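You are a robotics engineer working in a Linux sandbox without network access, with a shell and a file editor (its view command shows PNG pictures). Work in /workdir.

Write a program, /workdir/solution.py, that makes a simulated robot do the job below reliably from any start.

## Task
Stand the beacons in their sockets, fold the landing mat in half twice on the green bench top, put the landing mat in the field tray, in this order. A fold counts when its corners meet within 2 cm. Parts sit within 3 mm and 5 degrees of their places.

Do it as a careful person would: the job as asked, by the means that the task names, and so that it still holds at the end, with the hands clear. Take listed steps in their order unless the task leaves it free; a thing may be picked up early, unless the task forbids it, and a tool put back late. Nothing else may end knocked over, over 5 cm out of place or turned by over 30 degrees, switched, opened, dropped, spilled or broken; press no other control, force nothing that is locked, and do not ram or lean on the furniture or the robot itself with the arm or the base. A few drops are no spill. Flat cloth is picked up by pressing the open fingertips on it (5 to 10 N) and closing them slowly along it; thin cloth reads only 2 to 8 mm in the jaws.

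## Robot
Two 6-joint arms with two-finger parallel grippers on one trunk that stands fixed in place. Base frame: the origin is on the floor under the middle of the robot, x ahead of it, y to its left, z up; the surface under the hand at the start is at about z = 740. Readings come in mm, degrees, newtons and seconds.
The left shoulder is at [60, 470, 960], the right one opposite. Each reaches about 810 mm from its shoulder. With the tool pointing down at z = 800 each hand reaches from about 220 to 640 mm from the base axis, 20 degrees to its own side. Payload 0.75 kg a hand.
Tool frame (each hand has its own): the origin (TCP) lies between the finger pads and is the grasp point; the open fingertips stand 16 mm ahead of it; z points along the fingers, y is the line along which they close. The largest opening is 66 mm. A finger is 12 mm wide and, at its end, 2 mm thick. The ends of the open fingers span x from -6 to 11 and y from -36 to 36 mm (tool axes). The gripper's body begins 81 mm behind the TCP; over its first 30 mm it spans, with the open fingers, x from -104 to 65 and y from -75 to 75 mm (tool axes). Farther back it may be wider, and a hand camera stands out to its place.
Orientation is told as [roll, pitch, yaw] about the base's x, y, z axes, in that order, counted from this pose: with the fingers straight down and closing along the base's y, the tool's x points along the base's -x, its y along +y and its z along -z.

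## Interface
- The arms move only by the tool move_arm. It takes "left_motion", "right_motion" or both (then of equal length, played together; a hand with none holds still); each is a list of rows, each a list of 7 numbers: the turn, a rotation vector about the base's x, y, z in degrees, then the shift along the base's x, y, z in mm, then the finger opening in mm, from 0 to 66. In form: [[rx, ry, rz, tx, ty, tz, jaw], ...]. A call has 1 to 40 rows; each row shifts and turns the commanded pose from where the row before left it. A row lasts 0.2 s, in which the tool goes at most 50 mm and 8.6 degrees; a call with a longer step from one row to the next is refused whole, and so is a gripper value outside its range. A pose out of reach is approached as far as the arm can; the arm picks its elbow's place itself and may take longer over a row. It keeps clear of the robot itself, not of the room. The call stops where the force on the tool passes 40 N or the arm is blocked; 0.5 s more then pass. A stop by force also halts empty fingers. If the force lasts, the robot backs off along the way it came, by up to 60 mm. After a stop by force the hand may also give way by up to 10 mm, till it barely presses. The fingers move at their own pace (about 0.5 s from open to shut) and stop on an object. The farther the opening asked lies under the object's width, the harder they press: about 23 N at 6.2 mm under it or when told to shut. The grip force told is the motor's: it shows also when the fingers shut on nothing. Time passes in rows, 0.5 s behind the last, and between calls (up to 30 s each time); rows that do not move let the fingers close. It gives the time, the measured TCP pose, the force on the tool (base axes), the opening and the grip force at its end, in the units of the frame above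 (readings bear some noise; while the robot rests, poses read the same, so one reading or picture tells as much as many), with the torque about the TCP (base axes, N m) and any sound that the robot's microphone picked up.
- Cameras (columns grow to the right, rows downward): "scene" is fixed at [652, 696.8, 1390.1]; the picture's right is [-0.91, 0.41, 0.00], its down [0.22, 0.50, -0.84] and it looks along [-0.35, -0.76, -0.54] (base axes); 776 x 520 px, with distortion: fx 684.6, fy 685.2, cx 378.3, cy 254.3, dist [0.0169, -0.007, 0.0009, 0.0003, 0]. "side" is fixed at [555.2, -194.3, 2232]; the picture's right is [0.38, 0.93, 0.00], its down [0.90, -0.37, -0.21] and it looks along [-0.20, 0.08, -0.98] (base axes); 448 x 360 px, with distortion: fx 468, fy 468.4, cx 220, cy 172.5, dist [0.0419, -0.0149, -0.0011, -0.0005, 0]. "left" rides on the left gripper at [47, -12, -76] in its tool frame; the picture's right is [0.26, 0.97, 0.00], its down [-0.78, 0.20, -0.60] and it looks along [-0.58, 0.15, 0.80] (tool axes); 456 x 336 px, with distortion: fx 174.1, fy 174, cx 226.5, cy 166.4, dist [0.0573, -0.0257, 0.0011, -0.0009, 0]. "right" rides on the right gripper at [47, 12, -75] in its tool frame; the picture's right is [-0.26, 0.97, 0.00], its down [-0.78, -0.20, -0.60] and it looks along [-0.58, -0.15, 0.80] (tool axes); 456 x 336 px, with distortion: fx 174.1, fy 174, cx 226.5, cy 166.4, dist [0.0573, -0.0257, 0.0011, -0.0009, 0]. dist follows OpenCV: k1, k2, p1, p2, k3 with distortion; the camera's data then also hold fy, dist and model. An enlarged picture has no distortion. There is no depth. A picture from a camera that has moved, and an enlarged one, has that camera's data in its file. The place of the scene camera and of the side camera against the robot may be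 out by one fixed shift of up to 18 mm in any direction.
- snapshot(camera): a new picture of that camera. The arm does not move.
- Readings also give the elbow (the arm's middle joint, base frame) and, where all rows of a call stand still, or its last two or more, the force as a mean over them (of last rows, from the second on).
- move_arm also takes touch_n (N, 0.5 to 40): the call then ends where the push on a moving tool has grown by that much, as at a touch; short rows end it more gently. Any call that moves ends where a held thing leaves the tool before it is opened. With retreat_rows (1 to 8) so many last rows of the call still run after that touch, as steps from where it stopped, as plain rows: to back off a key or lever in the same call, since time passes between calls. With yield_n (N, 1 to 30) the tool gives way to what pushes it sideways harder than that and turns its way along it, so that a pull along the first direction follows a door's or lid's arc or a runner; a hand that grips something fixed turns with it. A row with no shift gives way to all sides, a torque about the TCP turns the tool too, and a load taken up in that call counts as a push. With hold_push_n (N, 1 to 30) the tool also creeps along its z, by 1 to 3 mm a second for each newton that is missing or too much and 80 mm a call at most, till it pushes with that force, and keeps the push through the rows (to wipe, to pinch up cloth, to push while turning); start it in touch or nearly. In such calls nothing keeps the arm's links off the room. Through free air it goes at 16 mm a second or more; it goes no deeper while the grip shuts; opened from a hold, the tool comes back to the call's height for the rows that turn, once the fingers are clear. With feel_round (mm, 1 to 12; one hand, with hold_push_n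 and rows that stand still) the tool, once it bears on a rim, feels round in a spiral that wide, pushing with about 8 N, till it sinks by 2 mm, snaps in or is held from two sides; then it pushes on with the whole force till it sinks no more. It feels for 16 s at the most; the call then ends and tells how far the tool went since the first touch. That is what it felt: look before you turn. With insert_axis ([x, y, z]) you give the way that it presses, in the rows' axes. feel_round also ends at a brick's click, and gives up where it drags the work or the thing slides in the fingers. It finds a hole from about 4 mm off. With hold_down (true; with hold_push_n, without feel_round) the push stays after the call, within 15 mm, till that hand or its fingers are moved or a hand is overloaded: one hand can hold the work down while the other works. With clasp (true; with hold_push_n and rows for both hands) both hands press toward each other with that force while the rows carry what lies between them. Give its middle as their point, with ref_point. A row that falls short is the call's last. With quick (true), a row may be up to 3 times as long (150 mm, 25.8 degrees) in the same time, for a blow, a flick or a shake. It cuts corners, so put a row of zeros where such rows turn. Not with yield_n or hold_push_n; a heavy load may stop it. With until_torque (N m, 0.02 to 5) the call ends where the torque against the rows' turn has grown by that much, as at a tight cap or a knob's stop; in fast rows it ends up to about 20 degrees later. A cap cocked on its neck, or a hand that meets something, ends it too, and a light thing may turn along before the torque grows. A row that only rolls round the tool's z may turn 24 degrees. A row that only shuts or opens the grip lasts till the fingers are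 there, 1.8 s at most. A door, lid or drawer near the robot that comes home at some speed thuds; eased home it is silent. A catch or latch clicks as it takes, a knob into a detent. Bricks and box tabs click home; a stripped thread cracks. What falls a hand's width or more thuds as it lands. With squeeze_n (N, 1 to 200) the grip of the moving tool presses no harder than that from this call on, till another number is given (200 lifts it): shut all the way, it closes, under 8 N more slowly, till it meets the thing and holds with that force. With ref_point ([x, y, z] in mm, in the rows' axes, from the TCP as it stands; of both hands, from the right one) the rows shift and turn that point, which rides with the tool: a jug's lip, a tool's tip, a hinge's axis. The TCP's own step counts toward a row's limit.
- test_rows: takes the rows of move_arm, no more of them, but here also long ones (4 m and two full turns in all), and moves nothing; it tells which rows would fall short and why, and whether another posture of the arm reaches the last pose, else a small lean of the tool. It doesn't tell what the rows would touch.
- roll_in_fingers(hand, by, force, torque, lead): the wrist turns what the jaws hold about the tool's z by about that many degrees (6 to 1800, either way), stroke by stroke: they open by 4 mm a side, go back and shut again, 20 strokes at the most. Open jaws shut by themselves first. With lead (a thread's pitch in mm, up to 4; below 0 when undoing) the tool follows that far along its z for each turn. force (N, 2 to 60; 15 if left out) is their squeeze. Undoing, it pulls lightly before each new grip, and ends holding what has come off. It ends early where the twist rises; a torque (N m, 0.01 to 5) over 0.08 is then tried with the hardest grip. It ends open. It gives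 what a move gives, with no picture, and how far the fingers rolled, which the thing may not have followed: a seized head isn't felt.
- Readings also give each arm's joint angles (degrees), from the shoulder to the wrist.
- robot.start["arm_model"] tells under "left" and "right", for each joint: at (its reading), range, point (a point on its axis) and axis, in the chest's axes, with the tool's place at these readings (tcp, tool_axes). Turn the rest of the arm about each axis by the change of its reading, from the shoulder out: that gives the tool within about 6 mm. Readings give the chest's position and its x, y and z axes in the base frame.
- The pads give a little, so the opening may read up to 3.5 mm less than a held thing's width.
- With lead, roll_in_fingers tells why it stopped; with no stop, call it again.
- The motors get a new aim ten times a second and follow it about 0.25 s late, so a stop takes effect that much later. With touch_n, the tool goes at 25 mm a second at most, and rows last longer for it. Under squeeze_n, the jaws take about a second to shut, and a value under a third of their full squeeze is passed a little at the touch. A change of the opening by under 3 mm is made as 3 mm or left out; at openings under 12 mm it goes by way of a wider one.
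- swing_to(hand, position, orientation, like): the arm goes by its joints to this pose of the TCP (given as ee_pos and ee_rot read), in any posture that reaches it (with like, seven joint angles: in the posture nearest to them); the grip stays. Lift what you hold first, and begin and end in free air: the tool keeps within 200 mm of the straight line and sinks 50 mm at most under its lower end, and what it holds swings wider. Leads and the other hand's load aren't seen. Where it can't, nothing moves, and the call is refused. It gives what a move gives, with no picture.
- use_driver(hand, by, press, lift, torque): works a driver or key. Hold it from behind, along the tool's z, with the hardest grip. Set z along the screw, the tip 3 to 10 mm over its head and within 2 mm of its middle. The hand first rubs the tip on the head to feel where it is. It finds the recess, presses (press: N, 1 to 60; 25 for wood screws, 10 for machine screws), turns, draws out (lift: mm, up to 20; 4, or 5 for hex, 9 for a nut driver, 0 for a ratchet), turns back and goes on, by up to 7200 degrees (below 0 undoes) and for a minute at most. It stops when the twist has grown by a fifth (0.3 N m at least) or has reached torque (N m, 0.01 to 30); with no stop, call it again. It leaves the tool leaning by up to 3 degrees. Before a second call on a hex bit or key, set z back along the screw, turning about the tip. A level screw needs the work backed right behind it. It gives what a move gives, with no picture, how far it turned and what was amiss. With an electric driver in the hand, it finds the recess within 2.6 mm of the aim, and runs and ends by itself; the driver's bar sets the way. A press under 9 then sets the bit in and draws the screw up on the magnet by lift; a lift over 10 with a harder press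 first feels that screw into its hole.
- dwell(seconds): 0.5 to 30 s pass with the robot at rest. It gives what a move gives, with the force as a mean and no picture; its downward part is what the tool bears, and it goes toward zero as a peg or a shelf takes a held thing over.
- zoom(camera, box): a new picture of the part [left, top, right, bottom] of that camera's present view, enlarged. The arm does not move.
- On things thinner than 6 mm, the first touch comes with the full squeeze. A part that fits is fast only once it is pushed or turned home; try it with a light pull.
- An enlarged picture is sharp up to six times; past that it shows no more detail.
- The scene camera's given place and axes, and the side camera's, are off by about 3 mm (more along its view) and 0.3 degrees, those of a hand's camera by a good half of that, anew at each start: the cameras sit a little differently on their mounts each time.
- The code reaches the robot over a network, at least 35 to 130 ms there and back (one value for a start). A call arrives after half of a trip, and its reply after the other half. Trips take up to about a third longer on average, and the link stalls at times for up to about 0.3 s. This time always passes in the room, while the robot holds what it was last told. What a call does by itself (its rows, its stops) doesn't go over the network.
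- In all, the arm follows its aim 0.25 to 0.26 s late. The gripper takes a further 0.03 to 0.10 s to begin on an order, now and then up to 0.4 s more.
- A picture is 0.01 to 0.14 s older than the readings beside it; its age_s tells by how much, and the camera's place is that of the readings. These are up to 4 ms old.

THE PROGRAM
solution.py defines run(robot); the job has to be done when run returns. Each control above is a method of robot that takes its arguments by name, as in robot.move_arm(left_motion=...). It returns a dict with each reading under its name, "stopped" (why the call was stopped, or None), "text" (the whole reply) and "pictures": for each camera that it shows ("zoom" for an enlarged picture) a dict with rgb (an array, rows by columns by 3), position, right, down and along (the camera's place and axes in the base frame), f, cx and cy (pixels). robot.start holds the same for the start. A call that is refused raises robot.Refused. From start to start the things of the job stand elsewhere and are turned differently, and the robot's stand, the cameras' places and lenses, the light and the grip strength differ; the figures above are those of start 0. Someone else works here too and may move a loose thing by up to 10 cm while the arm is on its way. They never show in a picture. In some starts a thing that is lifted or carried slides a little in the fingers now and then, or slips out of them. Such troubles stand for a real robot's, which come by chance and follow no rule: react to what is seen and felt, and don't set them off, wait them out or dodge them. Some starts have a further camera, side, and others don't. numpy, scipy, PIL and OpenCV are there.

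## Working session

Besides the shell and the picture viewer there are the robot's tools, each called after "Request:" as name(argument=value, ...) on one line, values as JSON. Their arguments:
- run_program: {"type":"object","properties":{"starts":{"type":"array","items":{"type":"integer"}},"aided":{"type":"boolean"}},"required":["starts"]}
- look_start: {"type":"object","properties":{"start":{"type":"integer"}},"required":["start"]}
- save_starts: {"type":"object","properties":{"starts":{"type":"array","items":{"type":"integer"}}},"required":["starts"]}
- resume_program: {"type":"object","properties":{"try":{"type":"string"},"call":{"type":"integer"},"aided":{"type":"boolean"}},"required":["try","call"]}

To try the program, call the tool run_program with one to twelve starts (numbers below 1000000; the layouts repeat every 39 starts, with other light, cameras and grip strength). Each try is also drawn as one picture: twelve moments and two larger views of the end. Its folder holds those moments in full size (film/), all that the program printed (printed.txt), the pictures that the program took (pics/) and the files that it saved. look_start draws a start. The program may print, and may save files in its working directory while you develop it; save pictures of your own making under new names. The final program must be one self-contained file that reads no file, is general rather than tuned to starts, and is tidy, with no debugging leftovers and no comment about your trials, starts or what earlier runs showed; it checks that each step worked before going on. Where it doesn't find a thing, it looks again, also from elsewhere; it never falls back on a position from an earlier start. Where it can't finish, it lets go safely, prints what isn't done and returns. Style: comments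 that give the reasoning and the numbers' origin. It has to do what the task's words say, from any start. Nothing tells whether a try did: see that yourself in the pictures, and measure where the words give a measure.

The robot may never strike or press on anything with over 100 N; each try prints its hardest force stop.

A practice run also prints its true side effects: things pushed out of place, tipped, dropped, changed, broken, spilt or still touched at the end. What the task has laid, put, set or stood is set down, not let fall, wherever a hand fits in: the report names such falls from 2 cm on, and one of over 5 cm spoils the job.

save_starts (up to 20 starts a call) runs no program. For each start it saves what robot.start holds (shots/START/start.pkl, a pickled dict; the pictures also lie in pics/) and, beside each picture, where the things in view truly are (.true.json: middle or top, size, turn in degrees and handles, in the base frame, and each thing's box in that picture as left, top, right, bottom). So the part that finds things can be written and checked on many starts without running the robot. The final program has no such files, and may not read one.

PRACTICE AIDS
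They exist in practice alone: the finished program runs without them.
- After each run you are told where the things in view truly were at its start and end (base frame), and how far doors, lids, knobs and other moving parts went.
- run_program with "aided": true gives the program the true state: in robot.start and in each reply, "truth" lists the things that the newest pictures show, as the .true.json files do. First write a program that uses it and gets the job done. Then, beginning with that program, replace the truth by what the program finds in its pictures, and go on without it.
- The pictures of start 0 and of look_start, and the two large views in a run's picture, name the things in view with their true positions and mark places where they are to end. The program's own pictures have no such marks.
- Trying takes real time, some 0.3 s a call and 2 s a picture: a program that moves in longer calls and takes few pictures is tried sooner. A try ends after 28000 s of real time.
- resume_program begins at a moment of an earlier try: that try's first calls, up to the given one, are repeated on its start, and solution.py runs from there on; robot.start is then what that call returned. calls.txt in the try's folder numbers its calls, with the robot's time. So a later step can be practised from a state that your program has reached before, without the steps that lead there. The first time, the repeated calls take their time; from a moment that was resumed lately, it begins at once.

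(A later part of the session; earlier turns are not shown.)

```bash
cd /workdir && cat src/50_pinch.py && cat dev/e25.py
```

```text
# ---------------------------------------------------------------- taking hold of cloth

PINCH_JAWS = 46.0      # narrower pinches only push the cloth together; wider ones crease more of it
OUTSIDE = 4.0          # the outer finger stands on the bench, this far off the edge
INSET = 13.0           # from a corner along its edge: the whole 12 mm finger stays on the cloth
CLOTH = 0.3            # held cloth reads 0.6 mm or more, empty jaws read 0
PUSH = 8.0             # the task's 5 to 10 N
INNER_BEARS = 0.17     # N m: the push on a fingertip 23 mm off the middle gives 0.2 and more


class Hold(NamedTuple):
    """A pinch across an edge of the cloth, `inset` from a corner's tip (0: no corner is near).
    The hand looks along the edge, and comes down with its outer finger lower by `tilt`."""
    tip: np.ndarray
    along: np.ndarray
    inward: np.ndarray
    inset: float = INSET
    lean: float = 0.0
    jaws: float = PINCH_JAWS
    tilt: float = 3.5
    floor: float = BENCH
    on_edge: bool = True
    outside: float = OUTSIDE

    @property
    def edge(self):
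        return self.tip + self.inset * self.along

    @property
    def bite(self):
        """The length of cloth that the pinch takes up."""
        return self.jaws - self.outside

    @property
    def axis(self):
        """Turning about this lowers the inner finger."""
        return at_height(left_of(self.inward), 0)

    def pose(self, height=0.0, more_tilt=0.0):
        middle = self.edge + self.on_edge * (self.jaws / 2 - self.outside) * self.inward
        R = turn(-(self.tilt + more_tilt) * self.axis) @ tool_axes(heading_of(self.along), self.lean)
        return tips_at(at_height(middle, self.floor + height), R)

    def within_reach(self, side):
        """The same pinch with the least lean that lets the arm get there."""
        return min((self._replace(lean=lean) for lean in range(-40, 46, 5)),
                   key=lambda hold: abs(hold.lean) + 20 * max(0, 18 - reach_to_spare(side, hold.pose())))


def corner_near(view, guess, outward, radius):
    """The point of the mat's outline near `guess` that lies farthest `outward`; None if the
    picture doesn't show one with bench round it."""
    plan = Plan([view], guess - 150, guess + 150)
    outline = Mat(plan).outline
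    if outline is None or not (norm(outline - guess) < radius).any():
        return None
    near = outline[norm(outline - guess) < radius]
    tip = near[(near @ outward).argmax()].astype(float)
    save_plan('corner', plan, [outline], [guess, tip]); say('  corner d%d' % DEV['n'], rnd(tip), 'was', rnd(guess))  #DEV
    seen = plan.at(morph(plan.known, cv2.MORPH_ERODE, 3), [tip])[0] > 0.5
    return tip if seen and norm(tip - guess) < radius - 3 else None


def edge_near(view, hold):
    """The hold, shifted so that its outer finger just misses the outermost layer."""
    plan = Plan([view], hold.edge - 110, hold.edge + 110)
    outline = Mat(plan).outline
    if outline is None or not hold.on_edge:
        return hold
    save_plan('edge', plan, [outline], [hold.edge])  #DEV
    across, along = (outline - hold.edge) @ hold.inward, (outline - hold.edge) @ hold.along
    near = (np.abs(along) < 9) & (np.abs(across) < 25) & (plan.at(morph(plan.known, cv2.MORPH_ERODE, 3), outline) > 0.5)
    if near.sum() < 8:
        return hold
    say('  edge d%d off %.1f' % (DEV['n'], np.percentile(across[near], 20)))  #DEV
    return hold._replace(tip=hold.tip + np.percentile(across[near], 20) * hold.inward)


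class Pincher:
    """Pinches edges of the mat with one hand or with both at once."""

    def __init__(self, rig, room):
        self.rig, self.room = rig, room

    def pinch(self, holds, level=True):
        rig = self.rig
        holds = self.come_down(holds)
        self.level(holds) if level else self.press(holds, 3.0)
        if DEV.get('down'): brief(rig, 'DOWN', list(holds)[-1])  #DEV
        rig.play({side: [(np.zeros(3), np.zeros(3), jaw) for jaw in (*(hold.jaws - np.arange(4, 25, 4)), 0, 0)]
                  for side, hold in holds.items()}, hold_push_n=PUSH if level else 3.0, insert_axis=DOWN)
        if DEV.get('down'): brief(rig, 'SHUT %.1f' % rig.opening(list(holds)[-1]), list(holds)[-1])  #DEV
        self.room.forget_mat()
        return holds

    def take(self, holds, level=True):
        """Pinch and ease off the bench. Returns the holds, with the insets as they came out."""
        rig, taken = self.rig, {}
        for attempt in range(3):
            wanted = self.pinch({side: hold for side, hold in holds.items() if side not in taken}, level or attempt > 0)
            insets = {side: (rig.tips(side)[:2] - hold.tip) @ hold.along for side, hold in wanted.items()}
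            weak = [side for side in wanted if rig.readings[side + "_finger_force"] < 12]
            if weak:      # the gripper stopped at the first touch
                rig.play({side: [(np.zeros(3), np.zeros(3), jaw) for jaw in (3.5, 0.0)] for side in weak})
            rig.rise(wanted, 20, 12.0)
            say('PINCH', [(s, rig.opening(s), rig.readings[s + '_finger_force'], rnd(insets[s]), rnd(rig.tips(s))) for s in wanted])  #DEV
            taken.update({side: hold._replace(inset=insets[side]) for side, hold in wanted.items()
                          if rig.opening(side) > CLOTH})
            if len(taken) == len(holds):
                return taken
            holds = {**holds, **wanted}
        raise Trouble("the mat could not be pinched")

    def come_down(self, holds):
        """Close in on the edges by the hands' own pictures. The hands only sink and untilt, since
        the joints' friction shifts a hand whenever it reverses."""
        rig, room = self.rig, self.room
        rig.rise(holds, 70)
        rig.go({side: hold.pose(80, 2) for side, hold in holds.items()}, step=48.0,
               jaws={side: hold.jaws for side, hold in holds.items()}, squeeze_n=20)
        for side, hold in holds.items():
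            view = rig.hand_view(side, room.marks)[0]
            tip = corner_near(view, hold.tip, -np.sign(hold.inset) * hold.along - hold.inward, 60) if hold.inset else None
            holds[side] = edge_near(view, hold) if tip is None else hold._replace(tip=tip)
        rig.go({side: hold.pose(45, 2) for side, hold in holds.items()})
        holds = {side: edge_near(rig.hand_view(side, room.marks)[0], hold) for side, hold in holds.items()}
        for height, tilt in ((28, 1.5), (20, 1.0), (15, 0.5), (12, 0.0)):
            rig.go({side: hold.pose(height, tilt) for side, hold in holds.items()})
        return holds

    def press(self, sides, push=PUSH):
        """The soft arm needs some 25 mm of creep to cross the gap and build up the push."""
        rig = self.rig
        for _ in range(3):
            if not rig.hold_still(sides, 13, hold_push_n=push, hold_down=True, insert_axis=DOWN):
                break

    def level(self, holds):
        """A pinch needs both fingertips down, which takes the closing line level within a degree;
        the readings don't tell it that well. So each hand lands on its outer finger and rolls
        until the torque shows that the inner one bears."""
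        rig = self.rig
        self.press(holds)
        rolls, rolled = dict.fromkeys(holds, 0.7), dict.fromkeys(holds, 0)
        for _ in range(18):
            rig.play({side: [(rolls[side] * hold.axis, np.zeros(3), hold.jaws)] + [(np.zeros(3), np.zeros(3), hold.jaws)] * 2
                      for side, hold in holds.items()}, hold_push_n=PUSH, hold_down=True, insert_axis=DOWN)
            for side, hold in holds.items():
                bears = np.array(rig.readings[side + "_torque"]) @ hold.axis < -INNER_BEARS
                DEV.setdefault('T' + side, []).append((rnd(np.degrees(np.arcsin(rig.pose(side).R[:, 2] @ at_height(hold.inward, 0))), 1), rnd(100 * np.array(rig.readings[side + "_torque"]) @ hold.axis)))  #DEV
                if rolls[side] < 0:
                    rolls[side] = 0.7
                elif rolls[side] and bears:      # at the very first step it may have borne all along
                    rolls[side] = 0.0 if rolled[side] else -3.5
                rolled[side] += 1
            if not any(rolls.values()):
                break
        for side in holds:      # the touch also tells the hand's true height
            say('  LEVEL', side, 'z', rnd(rig.tips(side)[2] - BENCH, 1), 'off', rnd((rig.tips(side)[:2] - holds[side].edge) @ holds[side].inward - holds[side].on_edge * (holds[side].jaws / 2 - holds[side].outside), 1), DEV.pop('T' + side))  #DEV
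            rig.error[side] = rig.error[side].shifted((holds[side].floor - rig.tips(side)[2]) * UP)
STARTS = [1, 17, 3, 6, 7, 20, 11, 14, 16, 19, 24, 33]
def run(robot):
    try: job(robot)
    except Trouble as t: say('GAVE UP', t); print('GAVE UP', t)
def job(robot):
    n = STARTS.index(which(robot)); DEV['quiet'] = True
    DEV['f1'] = ('rev', 'mid')[n % 2]; DEV['lift'] = (28, 48)[n // 2 % 2]; DEV['midjaws'] = 60.0; DEV['depth'] = 26; most = (30, 36, 24)[n // 4]
    say('VAR', DEV['f1'], DEV['lift'], most)
    rig = Rig(robot); room = Room(rig); room.survey(); set_frame(room, room.look_at_mat())
    Beacons(rig, room).run(); say('BEACONS done', rig.readings['clock'])
    f = Folding(rig, room)
    f.fold_once()
    strip = f.look((200, -300), (560, 200)); t = own(); dev_state(rig, 'F1', (260, -250), (490, 150))
    say('FOLD1 err', rnd(t[0] - t[3]), rnd(t[1] - t[2]), 'open', opened())
    f.fold_again(strip)
    def look(tag, low=(200, -260), high=(560, 160)):
        packet = f.look(low, high); c = own()[:, :2].mean(0) + [50, -50]; dev_state(rig, tag, c - 105, c + 105); report(tag + '='); return packet
    packet = look('F2')
    if spread(own()) > 80: raise Trouble('fold 2')
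    f.stow(packet); c = room.tray.middle; look('IN', c - 140, c + 140)
    a, b = np.array([-1.0, 0.0]), np.array([0.0, 1.0])
    for k in range(3):
        t = own()[:, :2]
        if spread(own()) <= 13: break
        u, v = (a, b) if np.ptp(t @ a) > np.ptp(t @ b) else (b, a)
        tip = (np.max(t @ u) - 2) * u + (np.clip(np.min(t @ v), t[np.argmax(t @ u)] @ v - 16, t[np.argmax(t @ u)] @ v - 4)) * v
        f.squeeze(tip, -u, float(np.clip(np.ptp(t @ u) + 6, 20, most)), 744.0, ['right'])
        rig.go({'right': rig.pose('right').shifted([0, 0, 50])}); dev_state(rig, 'Q%d' % k, hands=['right']); report('Q%d=' % k)
    look('END', c - 140, c + 140)
```

```bash
cd /workdir && cat src/10_geometry.py && cat src/30_rig.py
```

```text
import copy
import itertools
import re
from functools import cached_property
from typing import NamedTuple

import cv2
import numpy as np
from scipy.spatial.transform import Rotation

# Lengths are in mm, angles in degrees, forces in N; places are in the base frame.
BENCH = 740.0            # height of the bench top, from the task
TIP = 16.0               # the fingertips stand this far ahead of the TCP
WIDE = 66.0              # largest opening
UPPER_ARM, FOREARM, WRIST = 305.8, 300.0, 199.7   # link lengths, from the arm model
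SHOULDER = {"left": np.array([60.0, 470.0, 960.0]), "right": np.array([60.0, -470.0, 960.0])}
STAND_FRONT, STAND_TOP = 173.0, 846.0             # the robot's own stand, triangulated in pictures
FINGERS_DOWN = np.diag([-1.0, 1.0, -1.0])         # tool axes at roll = pitch = yaw = 0
UP = np.array([0.0, 0.0, 1.0])


class Pose(NamedTuple):
    """Place of a TCP and the tool's axes (as columns)."""
    p: np.ndarray
    R: np.ndarray

    def shifted(self, by):
        return Pose(self.p + by, self.R)


def unit(v):
    v = np.asarray(v, float)
    return v / max(np.linalg.norm(v), 1e-9)


def norm(v):
    return np.linalg.norm(v, axis=-1)


def at_height(xy, z):
    return np.array([xy[0], xy[1], z], float)


def way(angle):
    """Level unit vector (x, y) of a heading."""
    return np.array([np.cos(np.radians(angle)), np.sin(np.radians(angle))])


def heading_of(v):
    return float(np.degrees(np.arctan2(v[1], v[0])))


def wrap(angle):
    return (angle + 180.0) % 360.0 - 180.0


def left_of(v):
    """The (x, y) vector or vectors turned a quarter turn to the left."""
    return np.stack([-v[..., 1], v[..., 0]], -1)


def turn(vector):
    return Rotation.from_rotvec(vector, degrees=True).as_matrix()


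def turn_vector(R):
    return Rotation.from_matrix(R).as_rotvec(degrees=True)


def tool_axes(heading, lean=0.0):
    """Fingers down, the hand camera looking toward `heading`, the fingertips leaning that way by
    `lean`. The lean is about the closing line, so both fingertips stay at one height."""
    return Rotation.from_euler("yz", [-lean, heading], degrees=True).as_matrix() @ FINGERS_DOWN


def tips_at(point, R):
    """The pose that has the middle between the fingertips at `point`."""
    return Pose(np.asarray(point, float) - TIP * R[:, 2], R)


def reach_to_spare(side, pose):
    """How much farther out the wrist could go. Joint 2 ends with the upper arm 9 degrees above
    level, which shortens the reach for wrists below that line."""
    d = pose.p - WRIST * pose.R[:, 2] - SHOULDER[side]
    out = np.hypot(d[0], d[1])
    if d[2] > out * np.tan(np.radians(9.0)):
        return UPPER_ARM + FOREARM - np.hypot(out, d[2])
    elbow = UPPER_ARM * way(9.0)
    if out < elbow[0]:
        return FOREARM
    return FOREARM - np.hypot(out - elbow[0], d[2] - elbow[1])


def reaching(side, point, R, sideways=False):
    """The pose with the fingertips at `point` and the axes R, tipped away from the shoulder (or
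    only along y) by as little as brings it well within reach."""
    axis = at_height(-left_of(unit((point - SHOULDER[side])[:2] * [not sideways, 1])), 0)
    poses = [tips_at(point, turn(tilt * axis) @ R) for tilt in range(0, 57, 4)]
    return next((pose for pose in poses if reach_to_spare(side, pose) > 20), poses[-1])


# The hand's bulk as boxes in tool axes: finger rail, hand camera, the housing opposite it, wrist.
HAND_BOXES = np.array([[(-35, -76, -125), (30, 76, -81)], [(30, -32, -100), (66, 32, -60)],
                       [(-104, -28, -150), (-35, 28, -81)], [(-40, -45, -230), (40, 45, -125)]], float)
HAND = np.array([corner for low, high in HAND_BOXES for corner in itertools.product(*zip(low, high))])


def stand_clearance(pose):
    corners = pose.p + HAND @ pose.R.T
    return np.maximum(corners[:, 0] - STAND_FRONT, corners[:, 2] - STAND_TOP).min()


def gap_between(a, b):
    """The gap between two hands, from a grid of points in each to the boxes of the other."""
    grid = np.array(list(itertools.product(np.linspace(0, 1, 6), repeat=3)))
    body = np.vstack([low + (high - low) * grid for low, high in HAND_BOXES])

    def one_way(a, b):
        points = ((a.p + body @ a.R.T - b.p) @ b.R)[:, None]
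        return norm(points - np.clip(points, HAND_BOXES[:, 0], HAND_BOXES[:, 1])).min()
    return min(one_way(a, b), one_way(b, a))


def elbow_of(side, pose):
    """The elbow's place (elbow up) for a pose."""
    d = pose.p - WRIST * pose.R[:, 2] - SHOULDER[side]
    out, far = np.hypot(d[0], d[1]), min(norm(d), UPPER_ARM + FOREARM - 1)
    rise = np.arctan2(d[2], out) + np.arccos((UPPER_ARM**2 + far**2 - FOREARM**2) / (2 * UPPER_ARM * far))
    return SHOULDER[side] + UPPER_ARM * at_height(np.cos(rise) * d[:2] / out, np.sin(rise))


def arm_balls(side, pose):
    """Balls (x, y, z, radius) that cover an arm, to tell what it hides from a camera."""
    wrist, elbow = pose.p - WRIST * pose.R[:, 2], elbow_of(side, pose)
    balls = [(*(a + (b - a) * t), 55.0)
             for a, b in ((SHOULDER[side] - 110 * UP, SHOULDER[side]), (SHOULDER[side], elbow), (elbow, wrist))
             for t in np.linspace(0, 1, 8)]
    hand = [(0, 0, -170, 55), (0, 0, -120, 55), (0, 50, -100, 50), (0, -50, -100, 50), (-75, 0, -120, 55),
            (45, 0, -85, 32), (0, 35, -50, 42), (0, -35, -50, 42), (0, 25, -5, 30), (0, -25, -5, 30)]
    return np.array(balls + [(*(pose.p + pose.R @ ball[:3]), ball[3]) for ball in hand])


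def hidden(eye, points, balls):
    """Which points an eye cannot see for the balls or for the robot's stand."""
    d = points - eye
    far = norm(d)
    d = d / far[:, None]
    out = np.zeros(len(points), bool)
    for *middle, radius in balls:
        to = np.array(middle) - eye
        along = d @ to
        out |= (along > 0) & (along < far + radius) & (to @ to - along**2 < radius**2)
    if eye[2] > STAND_TOP:
        crossing = eye[0] + d[:, 0] * (STAND_TOP - eye[2]) / np.minimum(d[:, 2], -1e-6)
        out |= crossing < STAND_FRONT + 4
    return out


# ---------------------------------------------------------------- the robot

SIDES = ("left", "right")
OUTWARD = {"left": 1, "right": -1}
LOST = "the held thing left the tool"      # two reasons for which the robot ends a call
SHORT = "out of reach"


class Trouble(Exception):
    """A step did not work; the text says which."""


class Rig:
    """The arms and cameras. Poses given to it and taken from it are true poses in the frame of
    the main fixed camera; it keeps, for each hand, how far the readings lie from those."""

    def __init__(self, robot):
        self.robot = robot
        self.readings = robot.start
        pictures = robot.start["pictures"]
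        if "scene" not in pictures: pictures = {n: robot.snapshot(camera=n)["pictures"][n] for n in ("side", "scene")}  #DEV
        if "clock" not in robot.start: self.readings = robot.dwell(seconds=0.5)  #DEV
        self.fixed = {name: View(pictures[name]) for name in ("side", "scene") if name in pictures}
        self.fixed_fits = {}
        self.jaw = dict.fromkeys(SIDES, WIDE)
        self.error = {side: Pose(np.zeros(3), np.eye(3)) for side in SIDES}
        self.located = dict.fromkeys(SIDES, False)

    def read_pose(self, side):
        R = Rotation.from_euler("xyz", self.readings[side + "_ee_rot"], degrees=True).as_matrix() @ FINGERS_DOWN
        return Pose(np.array(self.readings[side + "_ee_pos"], float), R)

    def pose(self, side):
        read, error = self.read_pose(side), self.error[side]
        return Pose(read.p + error.p, error.R @ read.R)

    def tips(self, side):
        pose = self.pose(side)
        return pose.p + TIP * pose.R[:, 2]

    def opening(self, side):
        return self.readings[side + "_opening"]

    def play(self, rows, **options):
        """One call of move_arm with rows of (turn, shift, jaw) for each hand; returns why it ended early."""
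        motions = {side + "_motion": [[*map(float, w), *map(float, d), float(jaw)] for w, d, jaw in some]
                   for side, some in rows.items()}
        self.readings = self.robot.move_arm(**motions, **options)
        for side, some in rows.items():
            self.jaw[side] = some[-1][2]
        log_move(self, rows, options)  #DEV
        return self.readings["stopped"] or next((why for why in (LOST, SHORT) if why in self.readings["text"]), None)

    def follow(self, paths, step=40.0, jaws=None, **options):
        """Move the hands together through lists of poses, `step` mm a row at the most. Rows are
        reckoned from the measured pose, so the joints' lag does not pile up. A pose out of reach
        ends the robot's call; the path then goes on with the next one."""
        last = {side: self.pose(side) for side in paths}
        rows, legs_done = {side: [] for side in paths}, []
        jaws = {**self.jaw, **(jaws or {})}
        for number, goals in enumerate(zip(*paths.values()), 1):
            legs = {side: (turn_vector(goal.R @ last[side].R.T), goal.p - last[side].p)
                    for side, goal in zip(paths, goals)}
            count = int(max(max(norm(w) / 8.0, norm(d) / step) for w, d in legs.values())) + 1
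            for side, (w, d) in legs.items():
                rows[side] += [(w / count, d / count, jaws[side])] * count
            legs_done += [number] * count
            last = dict(zip(paths, goals))
        for first in range(0, len(legs_done), 40):
            why = self.play({side: some[first:first + 40] for side, some in rows.items()}, **options)
            if why == SHORT:
                row = re.search(r"row (\d+)", self.readings["text"])
                done = legs_done[min(first + (int(row.group(1)) if row else 40), len(legs_done)) - 1]
                return self.follow({side: path[done:] for side, path in paths.items()}, step, jaws, **options)
            if why:
                return why
        return None

    def go(self, goals, **options):
        return self.follow({side: [goal] for side, goal in goals.items()}, **options)

    def go_apart(self, goals, **options):
        """Both hands to new poses, well apart while they turn."""
        wide = {side: np.array([0.0, 90.0 * OUTWARD[side], 0.0]) for side in SIDES}
        return self.follow({side: [self.pose(side).shifted(wide[side]), goal.shifted(wide[side]), goal]
                            for side, goal in goals.items()}, step=48.0, **options)

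    def settle(self, goals, within=1.5, degrees=0.5, tries=3):
        """Joint friction leaves the tool short of its aim; repeating the rest closes in on it."""
        for _ in range(tries):
            off = {side: goal for side, goal in goals.items()
                   if norm(goal.p - self.pose(side).p) > within
                   or norm(turn_vector(goal.R @ self.pose(side).R.T)) > degrees}
            if not off or self.go(off):
                break

    def set_jaws(self, jaws, **options):
        return self.play({side: [(np.zeros(3), np.zeros(3), jaw)] for side, jaw in jaws.items()}, **options)

    def hold_still(self, sides, rows, **options):
        return self.play({side: [(np.zeros(3), np.zeros(3), self.jaw[side])] * rows for side in sides}, **options)

    def rise(self, sides, height, step=25.0):
        """Straight up until the fingertips are that high over the bench. After a press the command
        lies up to 30 mm under the tool, and a call ends when something comes off the fingers, so
        one move may not get there."""
        goals = {side: self.pose(side).shifted((BENCH + height - self.tips(side)[2]) * UP) for side in sides}
        for _ in range(4):
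            low = {side: goal for side, goal in goals.items() if self.pose(side).p[2] < goal.p[2] - 3 - height / 8}
            if not low:
                break
            self.go(low, step=step)

    def lift(self, sides, by, step=25.0):
        self.rise(sides, min(self.tips(side)[2] for side in sides) - BENCH + by, step)

    def park(self, sides=SIDES):
        """Straight up, then out beside the shoulders, where the arms hide nothing on the bench."""
        for _ in range(3):
            paths = {}
            for side in sides:
                now, out = self.pose(side), np.sign(SHOULDER[side][1])
                goal = Pose(np.array([235.0, 625.0 * out, 1050.0]), tool_axes(0))
                if norm(goal.p - now.p) > 40:
                    up = now.shifted(UP * max(0.0, 900.0 - now.p[2]))
                    via = Pose(np.array([340.0, 420.0 * out, 1030.0]), goal.R) if now.p[1] * out < 420 else goal
                    paths[side] = [up, via, goal]
            if paths:
                self.follow(paths, step=48.0)

    def balls(self, sides=SIDES):
        return np.vstack([arm_balls(side, self.pose(side)) for side in sides])

    def fixed_view(self, name, around=None):
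        """A new picture from a fixed camera, enlarged on the points `around` if given."""
        if around is None:
            reply = self.robot.snapshot(camera=name)
            view = View(reply["pictures"][name], name)
        else:
            whole = self.fixed[name]
            uv = np.clip(whole.project(around), 0, whole.size)
            half = np.clip((np.ptp(uv, axis=0) / whole.size).max(), 1 / 6, 1) * whole.size / 2
            middle = np.clip((uv.min(0) + uv.max(0)) / 2, half, whole.size - half)
            reply = self.robot.zoom(camera=name, box=[int(x) for x in (*(middle - half), *(middle + half))])
            view = View(reply["pictures"]["zoom"], name)
        log_truth(reply)  #DEV
        if name in self.fixed_fits:
            fit = self.fixed_fits[name]
            view.correct(turn(fit.turn), fit.shift, view.eye)
        view.blind = arm_shadow(view, self.balls())
        return view

    def hand_view(self, side, marks=None, load=None):
        """A new picture from a hand's camera, and the fit that places it among the marks. A good
        fit renews the hand's error: readings are off by up to 6 degrees and, with the fixed
        camera's own shift, 20 mm; from pose to pose that changes by about 1.5 degrees and 4 mm."""
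        reply = self.robot.snapshot(camera=side)
        view = View(reply["pictures"][side], side)
        log_truth(reply)  #DEV
        read, error = self.read_pose(side), self.error[side]
        shadow = finger_shadow(view, read, self.opening(side))
        view.correct(error.R, error.p, read.p)
        view.blind = shadow | arm_shadow(view, self.balls([s for s in SIDES if s != side]))
        if marks is None:
            return view, None
        if load is not None:
            view.blind |= shadow_of(view, load)
        pivot, doubt = read.p + error.p, (1.5, 4.0) if self.located[side] else (4.0, 10.0)
        fit = locate(view, marks, pivot, doubt)
        if fit.met.sum() < 0.6 * fit.in_sight.sum():     # perhaps caught on the wrong edges
            others = [locate(view, marks, pivot, doubt, first=first) for first in doubt[0] * np.r_[np.eye(3), -np.eye(3)]]
            fit = max([fit] + others, key=lambda f: f.met.sum())
        good = fit.met.sum() >= max(20, 0.3 * fit.in_sight.sum())
        if good:
            view.correct(turn(fit.turn), fit.shift, pivot)
            self.error[side] = Pose(error.p + fit.shift, turn(fit.turn) @ error.R)
            self.located[side] = True
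        log_fit(self, side + ('' if good else '_BAD'), view, marks, fit)  #DEV
        return view, fit if good else None
```

```bash
cd /workdir && cat src/05_dev.py && cat src/25_mat.py && cat src/35_room.py && cat dev/mock.py
```

```text
import pickle, os, time, re
DEV = dict(calls=0, n=0, truth=None, quiet=False)
def rnd(v, k=0):
    import numpy as np
    v = np.round(np.asarray(v, float), k)
    return (v.astype(int) if k == 0 else v).tolist()
def say(*a):
    with open('log.txt', 'a') as f: print(*a, file=f)
def log_move(rig, rows, options):
    r = rig.readings; out = []
    for h in rows:
        P = rig.pose(h); e = Rotation.from_matrix(P.R @ FINGERS_DOWN).as_euler('xyz', degrees=True)
        out.append(('%s %s %s F%s o%.1f g%.0f' % (h[0], rnd(P.p, 1), rnd(e, 1), rnd(r[h + '_force']), r[h + '_opening'], r[h + '_finger_force'])).replace(', ', ','))
    DEV['calls'] += 1
    n = len(next(iter(rows.values())))
    if r['clock'] - DEV.get('clock', 0) < 0.2 * n + 0.3 or 'short' in r['text'] or 'left the' in r['text']: say('  TEXT', n, 'rows:', ' / '.join(l for l in r['text'].splitlines() if not re.match(r'(left_|right_|chest|clock)', l))[:400])
    DEV['clock'] = r['clock']
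    say(' %d t=%.0f' % (DEV['calls'], r['clock']), ' | '.join(out), ' '.join(k for k in options if k != 'insert_axis'), (r['stopped'] or '')[:110], r.get('sound') or '')
def log_truth(reply):
    DEV['calls'] += 1
    t = reply.get('truth')
    if t:
        t = t['things'] if isinstance(t, dict) else t
        DEV['truth'] = t
        for m in t:
            if m['name'] == 'landing mat' and m['own_corners'] != DEV.get('mat'):
                DEV['mat'] = m['own_corners']; say('  TRUE mat', rnd(m['own_corners']), 'top', m['top_z'], 'open', m['lies_open'])
def log_fit(rig, side, view, marks, fit):
    say(('  fit d%d %s %s %s sd%s %d/%d' % (DEV['n'] + 1, side, rnd(fit.turn, 1), rnd(fit.shift), rnd(fit.spread[:3], 1) + rnd(fit.spread[3:]), fit.met.sum(), fit.in_sight.sum())).replace(', ', ','))
    im = view.rgb.copy(); uv = marks_in_picture(view, marks)[1]
    for (u, v), ok in zip(uv[fit.in_sight], fit.met[fit.in_sight]): cv2.circle(im, (int(round(u)), int(round(v))), 1, (0, 0, 255) if ok else (255, 0, 255), -1)
    save('fit_' + side, im)
def save(name, im):
    DEV['n'] += 1
    cv2.imwrite('d%03d_%s.png' % (DEV['n'], name), np.clip(im, 0, 255).astype(np.uint8)[..., ::-1])
def save_plan(name, plan, lines=(), dots=()):
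    im = np.clip(plan.rgb, 0, 255).astype(np.uint8)
    for l in lines: cv2.polylines(im, [np.round(np.asarray(l) - plan.low).astype(np.int32)], False, (0, 255, 255), 1)
    for d in dots: cv2.circle(im, tuple(int(x) for x in np.round(np.asarray(d)[:2] - plan.low)), 3, (255, 0, 255), -1)
    save(name, im.transpose(1, 0, 2)[::-1, ::-1])
def log_dome(view, foot, uv, offset):
    if norm(foot - view.eye) > 400: return
    say('  dome d%d' % (DEV['n'] + 1), rnd(foot, 1), 'n', len(offset), 'rms %.2f' % np.sqrt(np.mean(offset**2)))
    if DEV['quiet']: return
    im = cv2.resize(view.rgb, None, fx=2, fy=2, interpolation=cv2.INTER_CUBIC)
    cv2.polylines(im, [np.round(silhouette(view, foot + BEACON) * 2 + 0.5).astype(np.int32)], True, (0, 255, 255), 1)
    for u, v in uv: cv2.circle(im, (int(round(2 * u + .5)), int(round(2 * v + .5))), 1, (0, 0, 255), -1)
    save('dome', im)
def own():
    """True corners in the program's frame."""
    t = np.array(DEV['mat'], float); (y0, d0), (y1, d1) = DEV['frame']
    t[:, :2] += d0 + np.outer((t[:, 1] - y0) / (y1 - y0), d1 - d0); t[:, 2] -= 740
    return t
def set_frame(room, mat):
    ty = min((-445, -495, -545), key=lambda y: abs(y - room.tray.origin[1])); c0 = np.array(DEV['mat'][0][:2])
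    seen = min((c.tip for c in mat.corners()), key=lambda p: np.linalg.norm(p - c0)); d0 = room.tray.origin - [273, ty]
    DEV['frame'] = (ty, d0), (c0[1], (seen - c0 + d0) / 2 if np.linalg.norm(seen - c0 - d0) < 14 else d0); say('frame', rnd(d0), rnd(seen - c0))
def keep(tag, rig, views, **extra):
    DEV['k'] = DEV.get('k', 0) + 1
    d = dict(views=[{k: v for k, v in w.__dict__.items() if k not in ('smooth', 'masks', 'levels')} for w in views], own=own() if 'frame' in DEV and 'mat' in DEV else None,
             tips={s: rig.tips(s) for s in SIDES}, R={s: rig.pose(s).R for s in SIDES}, **extra)
    pickle.dump(d, open('k%02d_%s.pkl' % (DEV['k'], tag), 'wb'))
def spread(t): return max(np.linalg.norm(p - q) for p in t for q in t)
def opened(): return [m for m in DEV['truth'] if m['name'] == 'landing mat'][0]['lies_open']
def dev_state(rig, tag, low=None, high=None, hands=()):
    views = [rig.fixed_view(n, box(low, high)) for n in rig.fixed] if low is not None else []
    views += [rig.hand_view(s)[0] for s in hands]
    if not views: views = [rig.fixed_view(next(iter(rig.fixed)))]
    keep(tag, rig, views); t = own()
    say(tag, rnd(t), 'tips', rnd([rig.tips(s) - [0, 0, 740] for s in SIDES]), 'far %d' % norm(t[2] - t[3]), 'open', opened())
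def report(tag):
    t = own(); say(tag, rnd(t - [*t[:, :2].mean(0), 0]), 'at', rnd(t[:, :2].mean(0)), 'spread', rnd(spread(t)), 'flat', rnd(spread(t[:, :2])), 'open', opened())
LAY = {0: [235, 317], 1: [301, 219], 2: [263, 219], 3: [249, 216], 4: [242, 228], 5: [283, 242], 6: [208, 274], 7: [300, 297], 8: [257, 231], 9: [269, 239], 10: [345, 335], 11: [281, 293], 12: [201, 255], 13: [211, 231], 14: [307, 235], 15: [272, 247], 16: [251, 296], 17: [324, 262], 18: [315, 384], 19: [282, 221], 20: [311, 267], 21: [257, 369], 22: [222, 349], 23: [212, 223], 24: [341, 282], 25: [266, 253], 26: [334, 302], 27: [250, 227], 28: [202, 240], 29: [334, 375], 30: [252, 274], 31: [259, 214], 32: [218, 221], 33: [268, 329], 34: [344, 340], 35: [261, 271], 36: [222, 293], 37: [350, 337], 38: [238, 198]}
def which(robot):
    t = robot.start['truth']; t = t['things'] if isinstance(t, dict) else t
    c = np.array([m for m in t if m['name'] == 'landing mat'][0]['own_corners'])[0, :2]
    return min(LAY, key=lambda k: norm(c - LAY[k]))
def brief(rig, tag, side):
    rig.hand_view(side); t = own(); say('  ' + tag, rnd(t - [*rig.tips(side)[:2], 0]), 'tips', rnd(rig.tips(side) - [0, 0, 740]), 'spread', rnd(spread(t)))


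# ---------------------------------------------------------------- the mat in a plan

MAT = 360.0      # the mat's side and the width of its dark hem, measured in enlarged pictures
HEM = 8.0


class Corner(NamedTuple):
    """A corner of the mat's outline: its tip and the directions of its two edges. Seen from the
    tip, `port` is the edge on the left."""
    tip: np.ndarray
    port: np.ndarray
    starboard: np.ndarray

    @property
    def inward(self):
        return unit(self.port + self.starboard)


class Mat:
    """The mat's outline in a plan: the largest orange patch with its print and its hem."""

    def __init__(self, plan):
        self.plan = plan
        self.outline = None
        count, labels, stats, _ = cv2.connectedComponentsWithStats(
            morph(morph(plan.masks[ORANGE], cv2.MORPH_OPEN, 1), cv2.MORPH_CLOSE, 12).astype(np.uint8))
        if count < 2 or stats[1:, cv2.CC_STAT_AREA].max() < 2000:
            return
        cloth = labels == 1 + stats[1:, cv2.CC_STAT_AREA].argmax()
        # At a square corner the hem reaches 1.4 times its width beyond the orange.
        hem = morph(cloth, cv2.MORPH_DILATE, int(1.5 * HEM) + 2) & ~plan.masks[GREEN] & ~plan.masks[AMBER] & plan.known
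        rim = max(cv2.findContours(morph(cloth | hem, cv2.MORPH_OPEN, 1).astype(np.uint8), cv2.RETR_EXTERNAL,
                                   cv2.CHAIN_APPROX_NONE)[0], key=cv2.contourArea)
        if cv2.contourArea(rim, True) < 0:
            rim = rim[::-1]
        self.mask = cv2.fillPoly(np.zeros(cloth.shape, np.uint8), [rim], 1) > 0
        self.outline = rim[:, 0] + plan.low     # counterclockwise
        self.area = float(self.mask.sum())
        self.middle = np.argwhere(self.mask).mean(0)[::-1] + plan.low
        self.whole = not (morph(self.mask, cv2.MORPH_DILATE, 4) & ~plan.known).any()

    def corners(self):
        """The four corners of the largest quadrilateral in the outline, counterclockwise."""
        hull = np.sort(cv2.convexHull(self.outline.astype(np.float32), returnPoints=False)[:, 0])
        points = self.outline[hull]
        best, picked = -1.0, None
        for i in range(len(points)):
            for j in range(i + 2, len(points)):
                height = (points - points[i]) @ left_of(points[j] - points[i])
                if np.ptp(height) > best:
                    best, picked = np.ptp(height), (i, j, height.argmin(), height.argmax())
        return [self.corner_at(hull[k]) for k in sorted(picked)]

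    def corner_at(self, index):
        n = len(self.outline)
        tip = self.outline[index]
        edges = []
        for sense in (-1, 1):
            run = self.outline[(index + sense * np.arange(1, 70)) % n]
            run = run[(norm(run - tip) > 6) & (norm(run - tip) < 50)]
            edges.append(unit(run.mean(0) - tip) if len(run) else unit(self.middle - tip))
        return Corner(tip.astype(float), *edges)


# ---------------------------------------------------------------- what lies where

def box(low, high, z=BENCH):
    return np.array([(x, y, z) for x in (low[0], high[0]) for y in (low[1], high[1])], float)


class Room:
    """What the cameras last showed of the bench, the tray, the beacons and the mat."""

    def __init__(self, rig):
        self.rig = rig
        self.main = next(iter(rig.fixed))
        self.bench = self.cloth = np.zeros((0, 7))
        self.tray, self.beacons = None, []

    @property
    def marks(self):
        return np.vstack([self.bench, self.cloth] + ([self.tray.marks()] if self.tray else []))

    def forget_mat(self):
        """Once the mat has been touched, its old edges would mislead the hands' cameras."""
        self.cloth = self.cloth[:0]

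    def survey(self):
        rig = self.rig
        rig.park()
        whole = rig.fixed_view(self.main)
        self.bench = bench_marks(whole)
        self.cloth = edge_marks(whole, ORANGE, 9.0)
        for name in rig.fixed:
            if name != self.main:
                other = rig.fixed_view(name)
                rig.fixed_fits[name] = locate(other, self.marks, other.eye, (0.5, 15.0), (20, 12, 8, 5, 4))
                other.correct(turn(rig.fixed_fits[name].turn), rig.fixed_fits[name].shift, other.eye)  #DEV
                log_fit(rig, name, other, self.marks, rig.fixed_fits[name])  #DEV
        self.look_at_tray()

    def views_of(self, low, high, marks):
        """Pictures of a part of the bench, one after another for as long as more are asked for:
        from the fixed cameras, then from the right hand held high over it."""
        for name in self.rig.fixed:
            yield self.rig.fixed_view(name, box(low, high))
        for y in (-480.0, -250.0):
            self.rig.go({"right": Pose(np.array([340.0, y, 1040.0]), tool_axes(0, -15))}, step=48.0)
            yield self.rig.hand_view("right", marks)[0]

    def look_at_tray(self):
        low, high = (150, -800), (600, -150)
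        for view in self.views_of(low, high, np.vstack([self.bench, self.cloth])):
            tray = find_tray(view, low, high)
            if tray and view.name in self.rig.fixed:
                view = self.rig.fixed_view(view.name, box(tray.middle - 200, tray.middle + 160))
            tray = tray and fit_tray(view, tray)
            if tray:
                self.tray = tray
                say('tray', view.name, rnd(tray.origin, 1), rnd(heading_of(tray.ahead), 1))  #DEV
                return
        raise Trouble("the field tray was not found")

    def look_at_beacons(self):
        self.beacons = []
        for view in self.views_of((170, -800), (800, 100), self.marks):
            for foot in find_domes(view):
                if all(norm(foot - other) > 30 for other in self.beacons):
                    fitted = fit_dome(view, foot + 4 * UP * self.tray.covers(foot), 0.5)
                    self.beacons.append(foot if fitted is None else fitted)
            if len(self.beacons) >= 3:
                break
        say('beacons', rnd(self.beacons))  #DEV

    def free_spot(self, near):
        """The place on bare bench, 55 mm from everything, that is nearest to `near`."""
        low, high = near - 200, near + 200
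        plan = Plan([self.rig.fixed_view(name, box(low, high)) for name in self.rig.fixed], low, high)
        spots = np.argwhere(morph(plan.masks[GREEN] | ~plan.known, cv2.MORPH_ERODE, 55))[:, ::-1] + plan.low
        spots = spots[(spots[:, 0] > 280) & ~self.tray.covers(spots, 55)]
        return at_height(spots[norm(spots - near).argmin()] if len(spots) else near, BENCH)

    def look_at_mat(self, low=(150, -250), high=(800, 600)):
        views = [self.rig.fixed_view(name, box(low, high)) for name in self.rig.fixed]
        self.cloth = edge_marks(views[0], ORANGE, 9.0)
        mat = Mat(Plan(views, low, high))
        if mat.outline is not None: save_plan('mat', mat.plan, [mat.outline], [c.tip for c in mat.corners()]); say('mat', rnd([c.tip for c in mat.corners()]), 'area %.2f' % (mat.area / MAT**2), mat.whole)  #DEV
        return mat
"""Dry run of the cloth code on an ideal robot with drawn pictures: catches typos only."""
import sys, os, pickle, numpy as np
os.makedirs('/tmp/mock', exist_ok=True); os.chdir('/tmp/mock'); os.system('rm -f *')
exec(open('/workdir/solution.py').read())
st = pickle.load(open('/workdir/shots/1/start.pkl', 'rb'))
SH = dict(flat=[(301, 219), (331, -110), (660, -80), (630, 250)], strip=[(300, 125), (300, -225), (455, -225), (455, 125)], packet=[(300, 10), (300, -130), (455, -130), (455, 10)], laid=[(268, 125), (268, -225), (590, -225), (590, 125)])
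class Fake:
    class Refused(Exception): pass
    def __init__(s):
        s.start = dict(st); s.r = {k: v for k, v in st.items() if k != 'pictures'}; s.shape = 'flat'; s.start['truth'] = s.truth(); s.tq = 0
        s.cam = {}
        for h in SIDES:
            p, R = s.pose(h); c = st['pictures'][h]
            s.cam[h] = R.T @ (np.array(c['position']) - p), np.array([c[k] for k in ('right', 'down', 'along')]) @ R
    def truth(s): return [dict(name='landing mat', own_corners=[[*p, 740] for p in (SH[s.shape] if s.shape != 'packet' else [(435, 10), (405, 0), (415, -10), (420, 5)])], top_z=750, lies_open=.5)]
    def pose(s, h): return np.array(s.r[h + '_ee_pos'], float), Rotation.from_euler('xyz', s.r[h + '_ee_rot'], degrees=True).as_matrix() @ FINGERS_DOWN
    def move_arm(s, left_motion=None, right_motion=None, **o):
        assert left_motion is None or right_motion is None or len(left_motion) == len(right_motion)
        for h, rows in zip(SIDES, (left_motion, right_motion)):
            if rows is None: continue
            assert 1 <= len(rows) <= 40; p, R = s.pose(h)
            for r in rows:
                assert norm(r[:3]) <= 8.6 and norm(r[3:6]) <= 50 and 0 <= r[6] <= 66, r
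                p = p + r[3:6]; R = turn(r[:3]) @ R
            if 'hold_push_n' in o: p[2] = 740 - 16 * R[2, 2]
            w = np.array(rows[0][:3]); s.r[h + '_torque'] = list(-0.4 * unit(w) * (R[:, 2] @ np.cross(unit(w), UP) < 0))
            s.r[h + '_ee_pos'] = list(p); s.r[h + '_ee_rot'] = list(Rotation.from_matrix(R @ FINGERS_DOWN).as_euler('xyz', degrees=True))
            s.r[h + '_opening'] = max(rows[-1][6], 1.7); s.r[h + '_finger_force'] = 16; n = len(rows)
        s.r['clock'] += 0.2 * n + 0.5
        if left_motion and right_motion and s.r['left_opening'] < 2:
            if s.shape == 'flat' and s.r['left_ee_pos'][2] > 1000: s.shape = 'laid' if DEV.get('f1') == 'mid' else 'strip'
            if s.shape == 'laid' and s.r['left_ee_pos'][0] > 400 and 810 < s.r['left_ee_pos'][2] < 850: s.shape = 'strip'
            if s.shape == 'strip' and norm(s.pose("left")[0] - s.pose("right")[0]) < 160 and s.r["left_ee_pos"][2] > 840 and s.r['right_opening'] < 2: s.shape = 'packet'
        if s.shape == 'drag' and s.r['left_opening'] > 5: s.shape = 'packet'
        return dict(s.r, stopped=None, text='')
    def dwell(s, seconds): return dict(s.r, stopped=None, text='')
    def draw(s, c):
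        v = View(c); w, h = v.size; u, t = np.meshgrid(np.arange(w * 1.), np.arange(h * 1.)); P = v.on_plane(np.c_[u.ravel(), t.ravel()])[:, :2]
        q = np.array(SH[s.shape], float); d = np.min([(P - a) @ left_of(unit(b - a)) for a, b in zip(q, np.roll(q, -1, 0))], 0)
        im = np.where((d > 8)[:, None], [230, 105, 50], np.where((d > 0)[:, None], [60, 60, 62], [90, 125, 108]))
        return dict(c, rgb=im.reshape(h, w, 3).astype(np.uint8))
    def snapshot(s, camera):
        c = dict(st['pictures'][camera])
        if camera in SIDES:
            p, R = s.pose(camera); c['position'] = p + R @ s.cam[camera][0]; c['right'], c['down'], c['along'] = s.cam[camera][1] @ R.T
        return dict(pictures={camera: s.draw(c)}, truth=s.truth())
    def zoom(s, camera, box):
        c = dict(st['pictures'][camera]); k = c['rgb'].shape[1] / (box[2] - box[0]); c.update(f=c['f'] * k, fy=c['f'] * k, cx=(c['cx'] - box[0]) * k, cy=(c['cy'] - box[1]) * k, dist=[0] * 5)
        return dict(pictures={'zoom': s.draw(c)}, truth=s.truth())
def survey(self): self.rig.park(); self.rig.fixed_view(self.main); self.tray = Tray(np.array([273., -445]), way(0))
Room.survey = survey; Room.look_at_tray = lambda self: None; Beacons.run = lambda self: None; Beacons.check = lambda self: None
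if 'STARTS' in globals():
    for n in map(int, sys.argv[1:] or [0]):
        which = lambda robot: STARTS[n]; run(Fake())
else: run(Fake())
```

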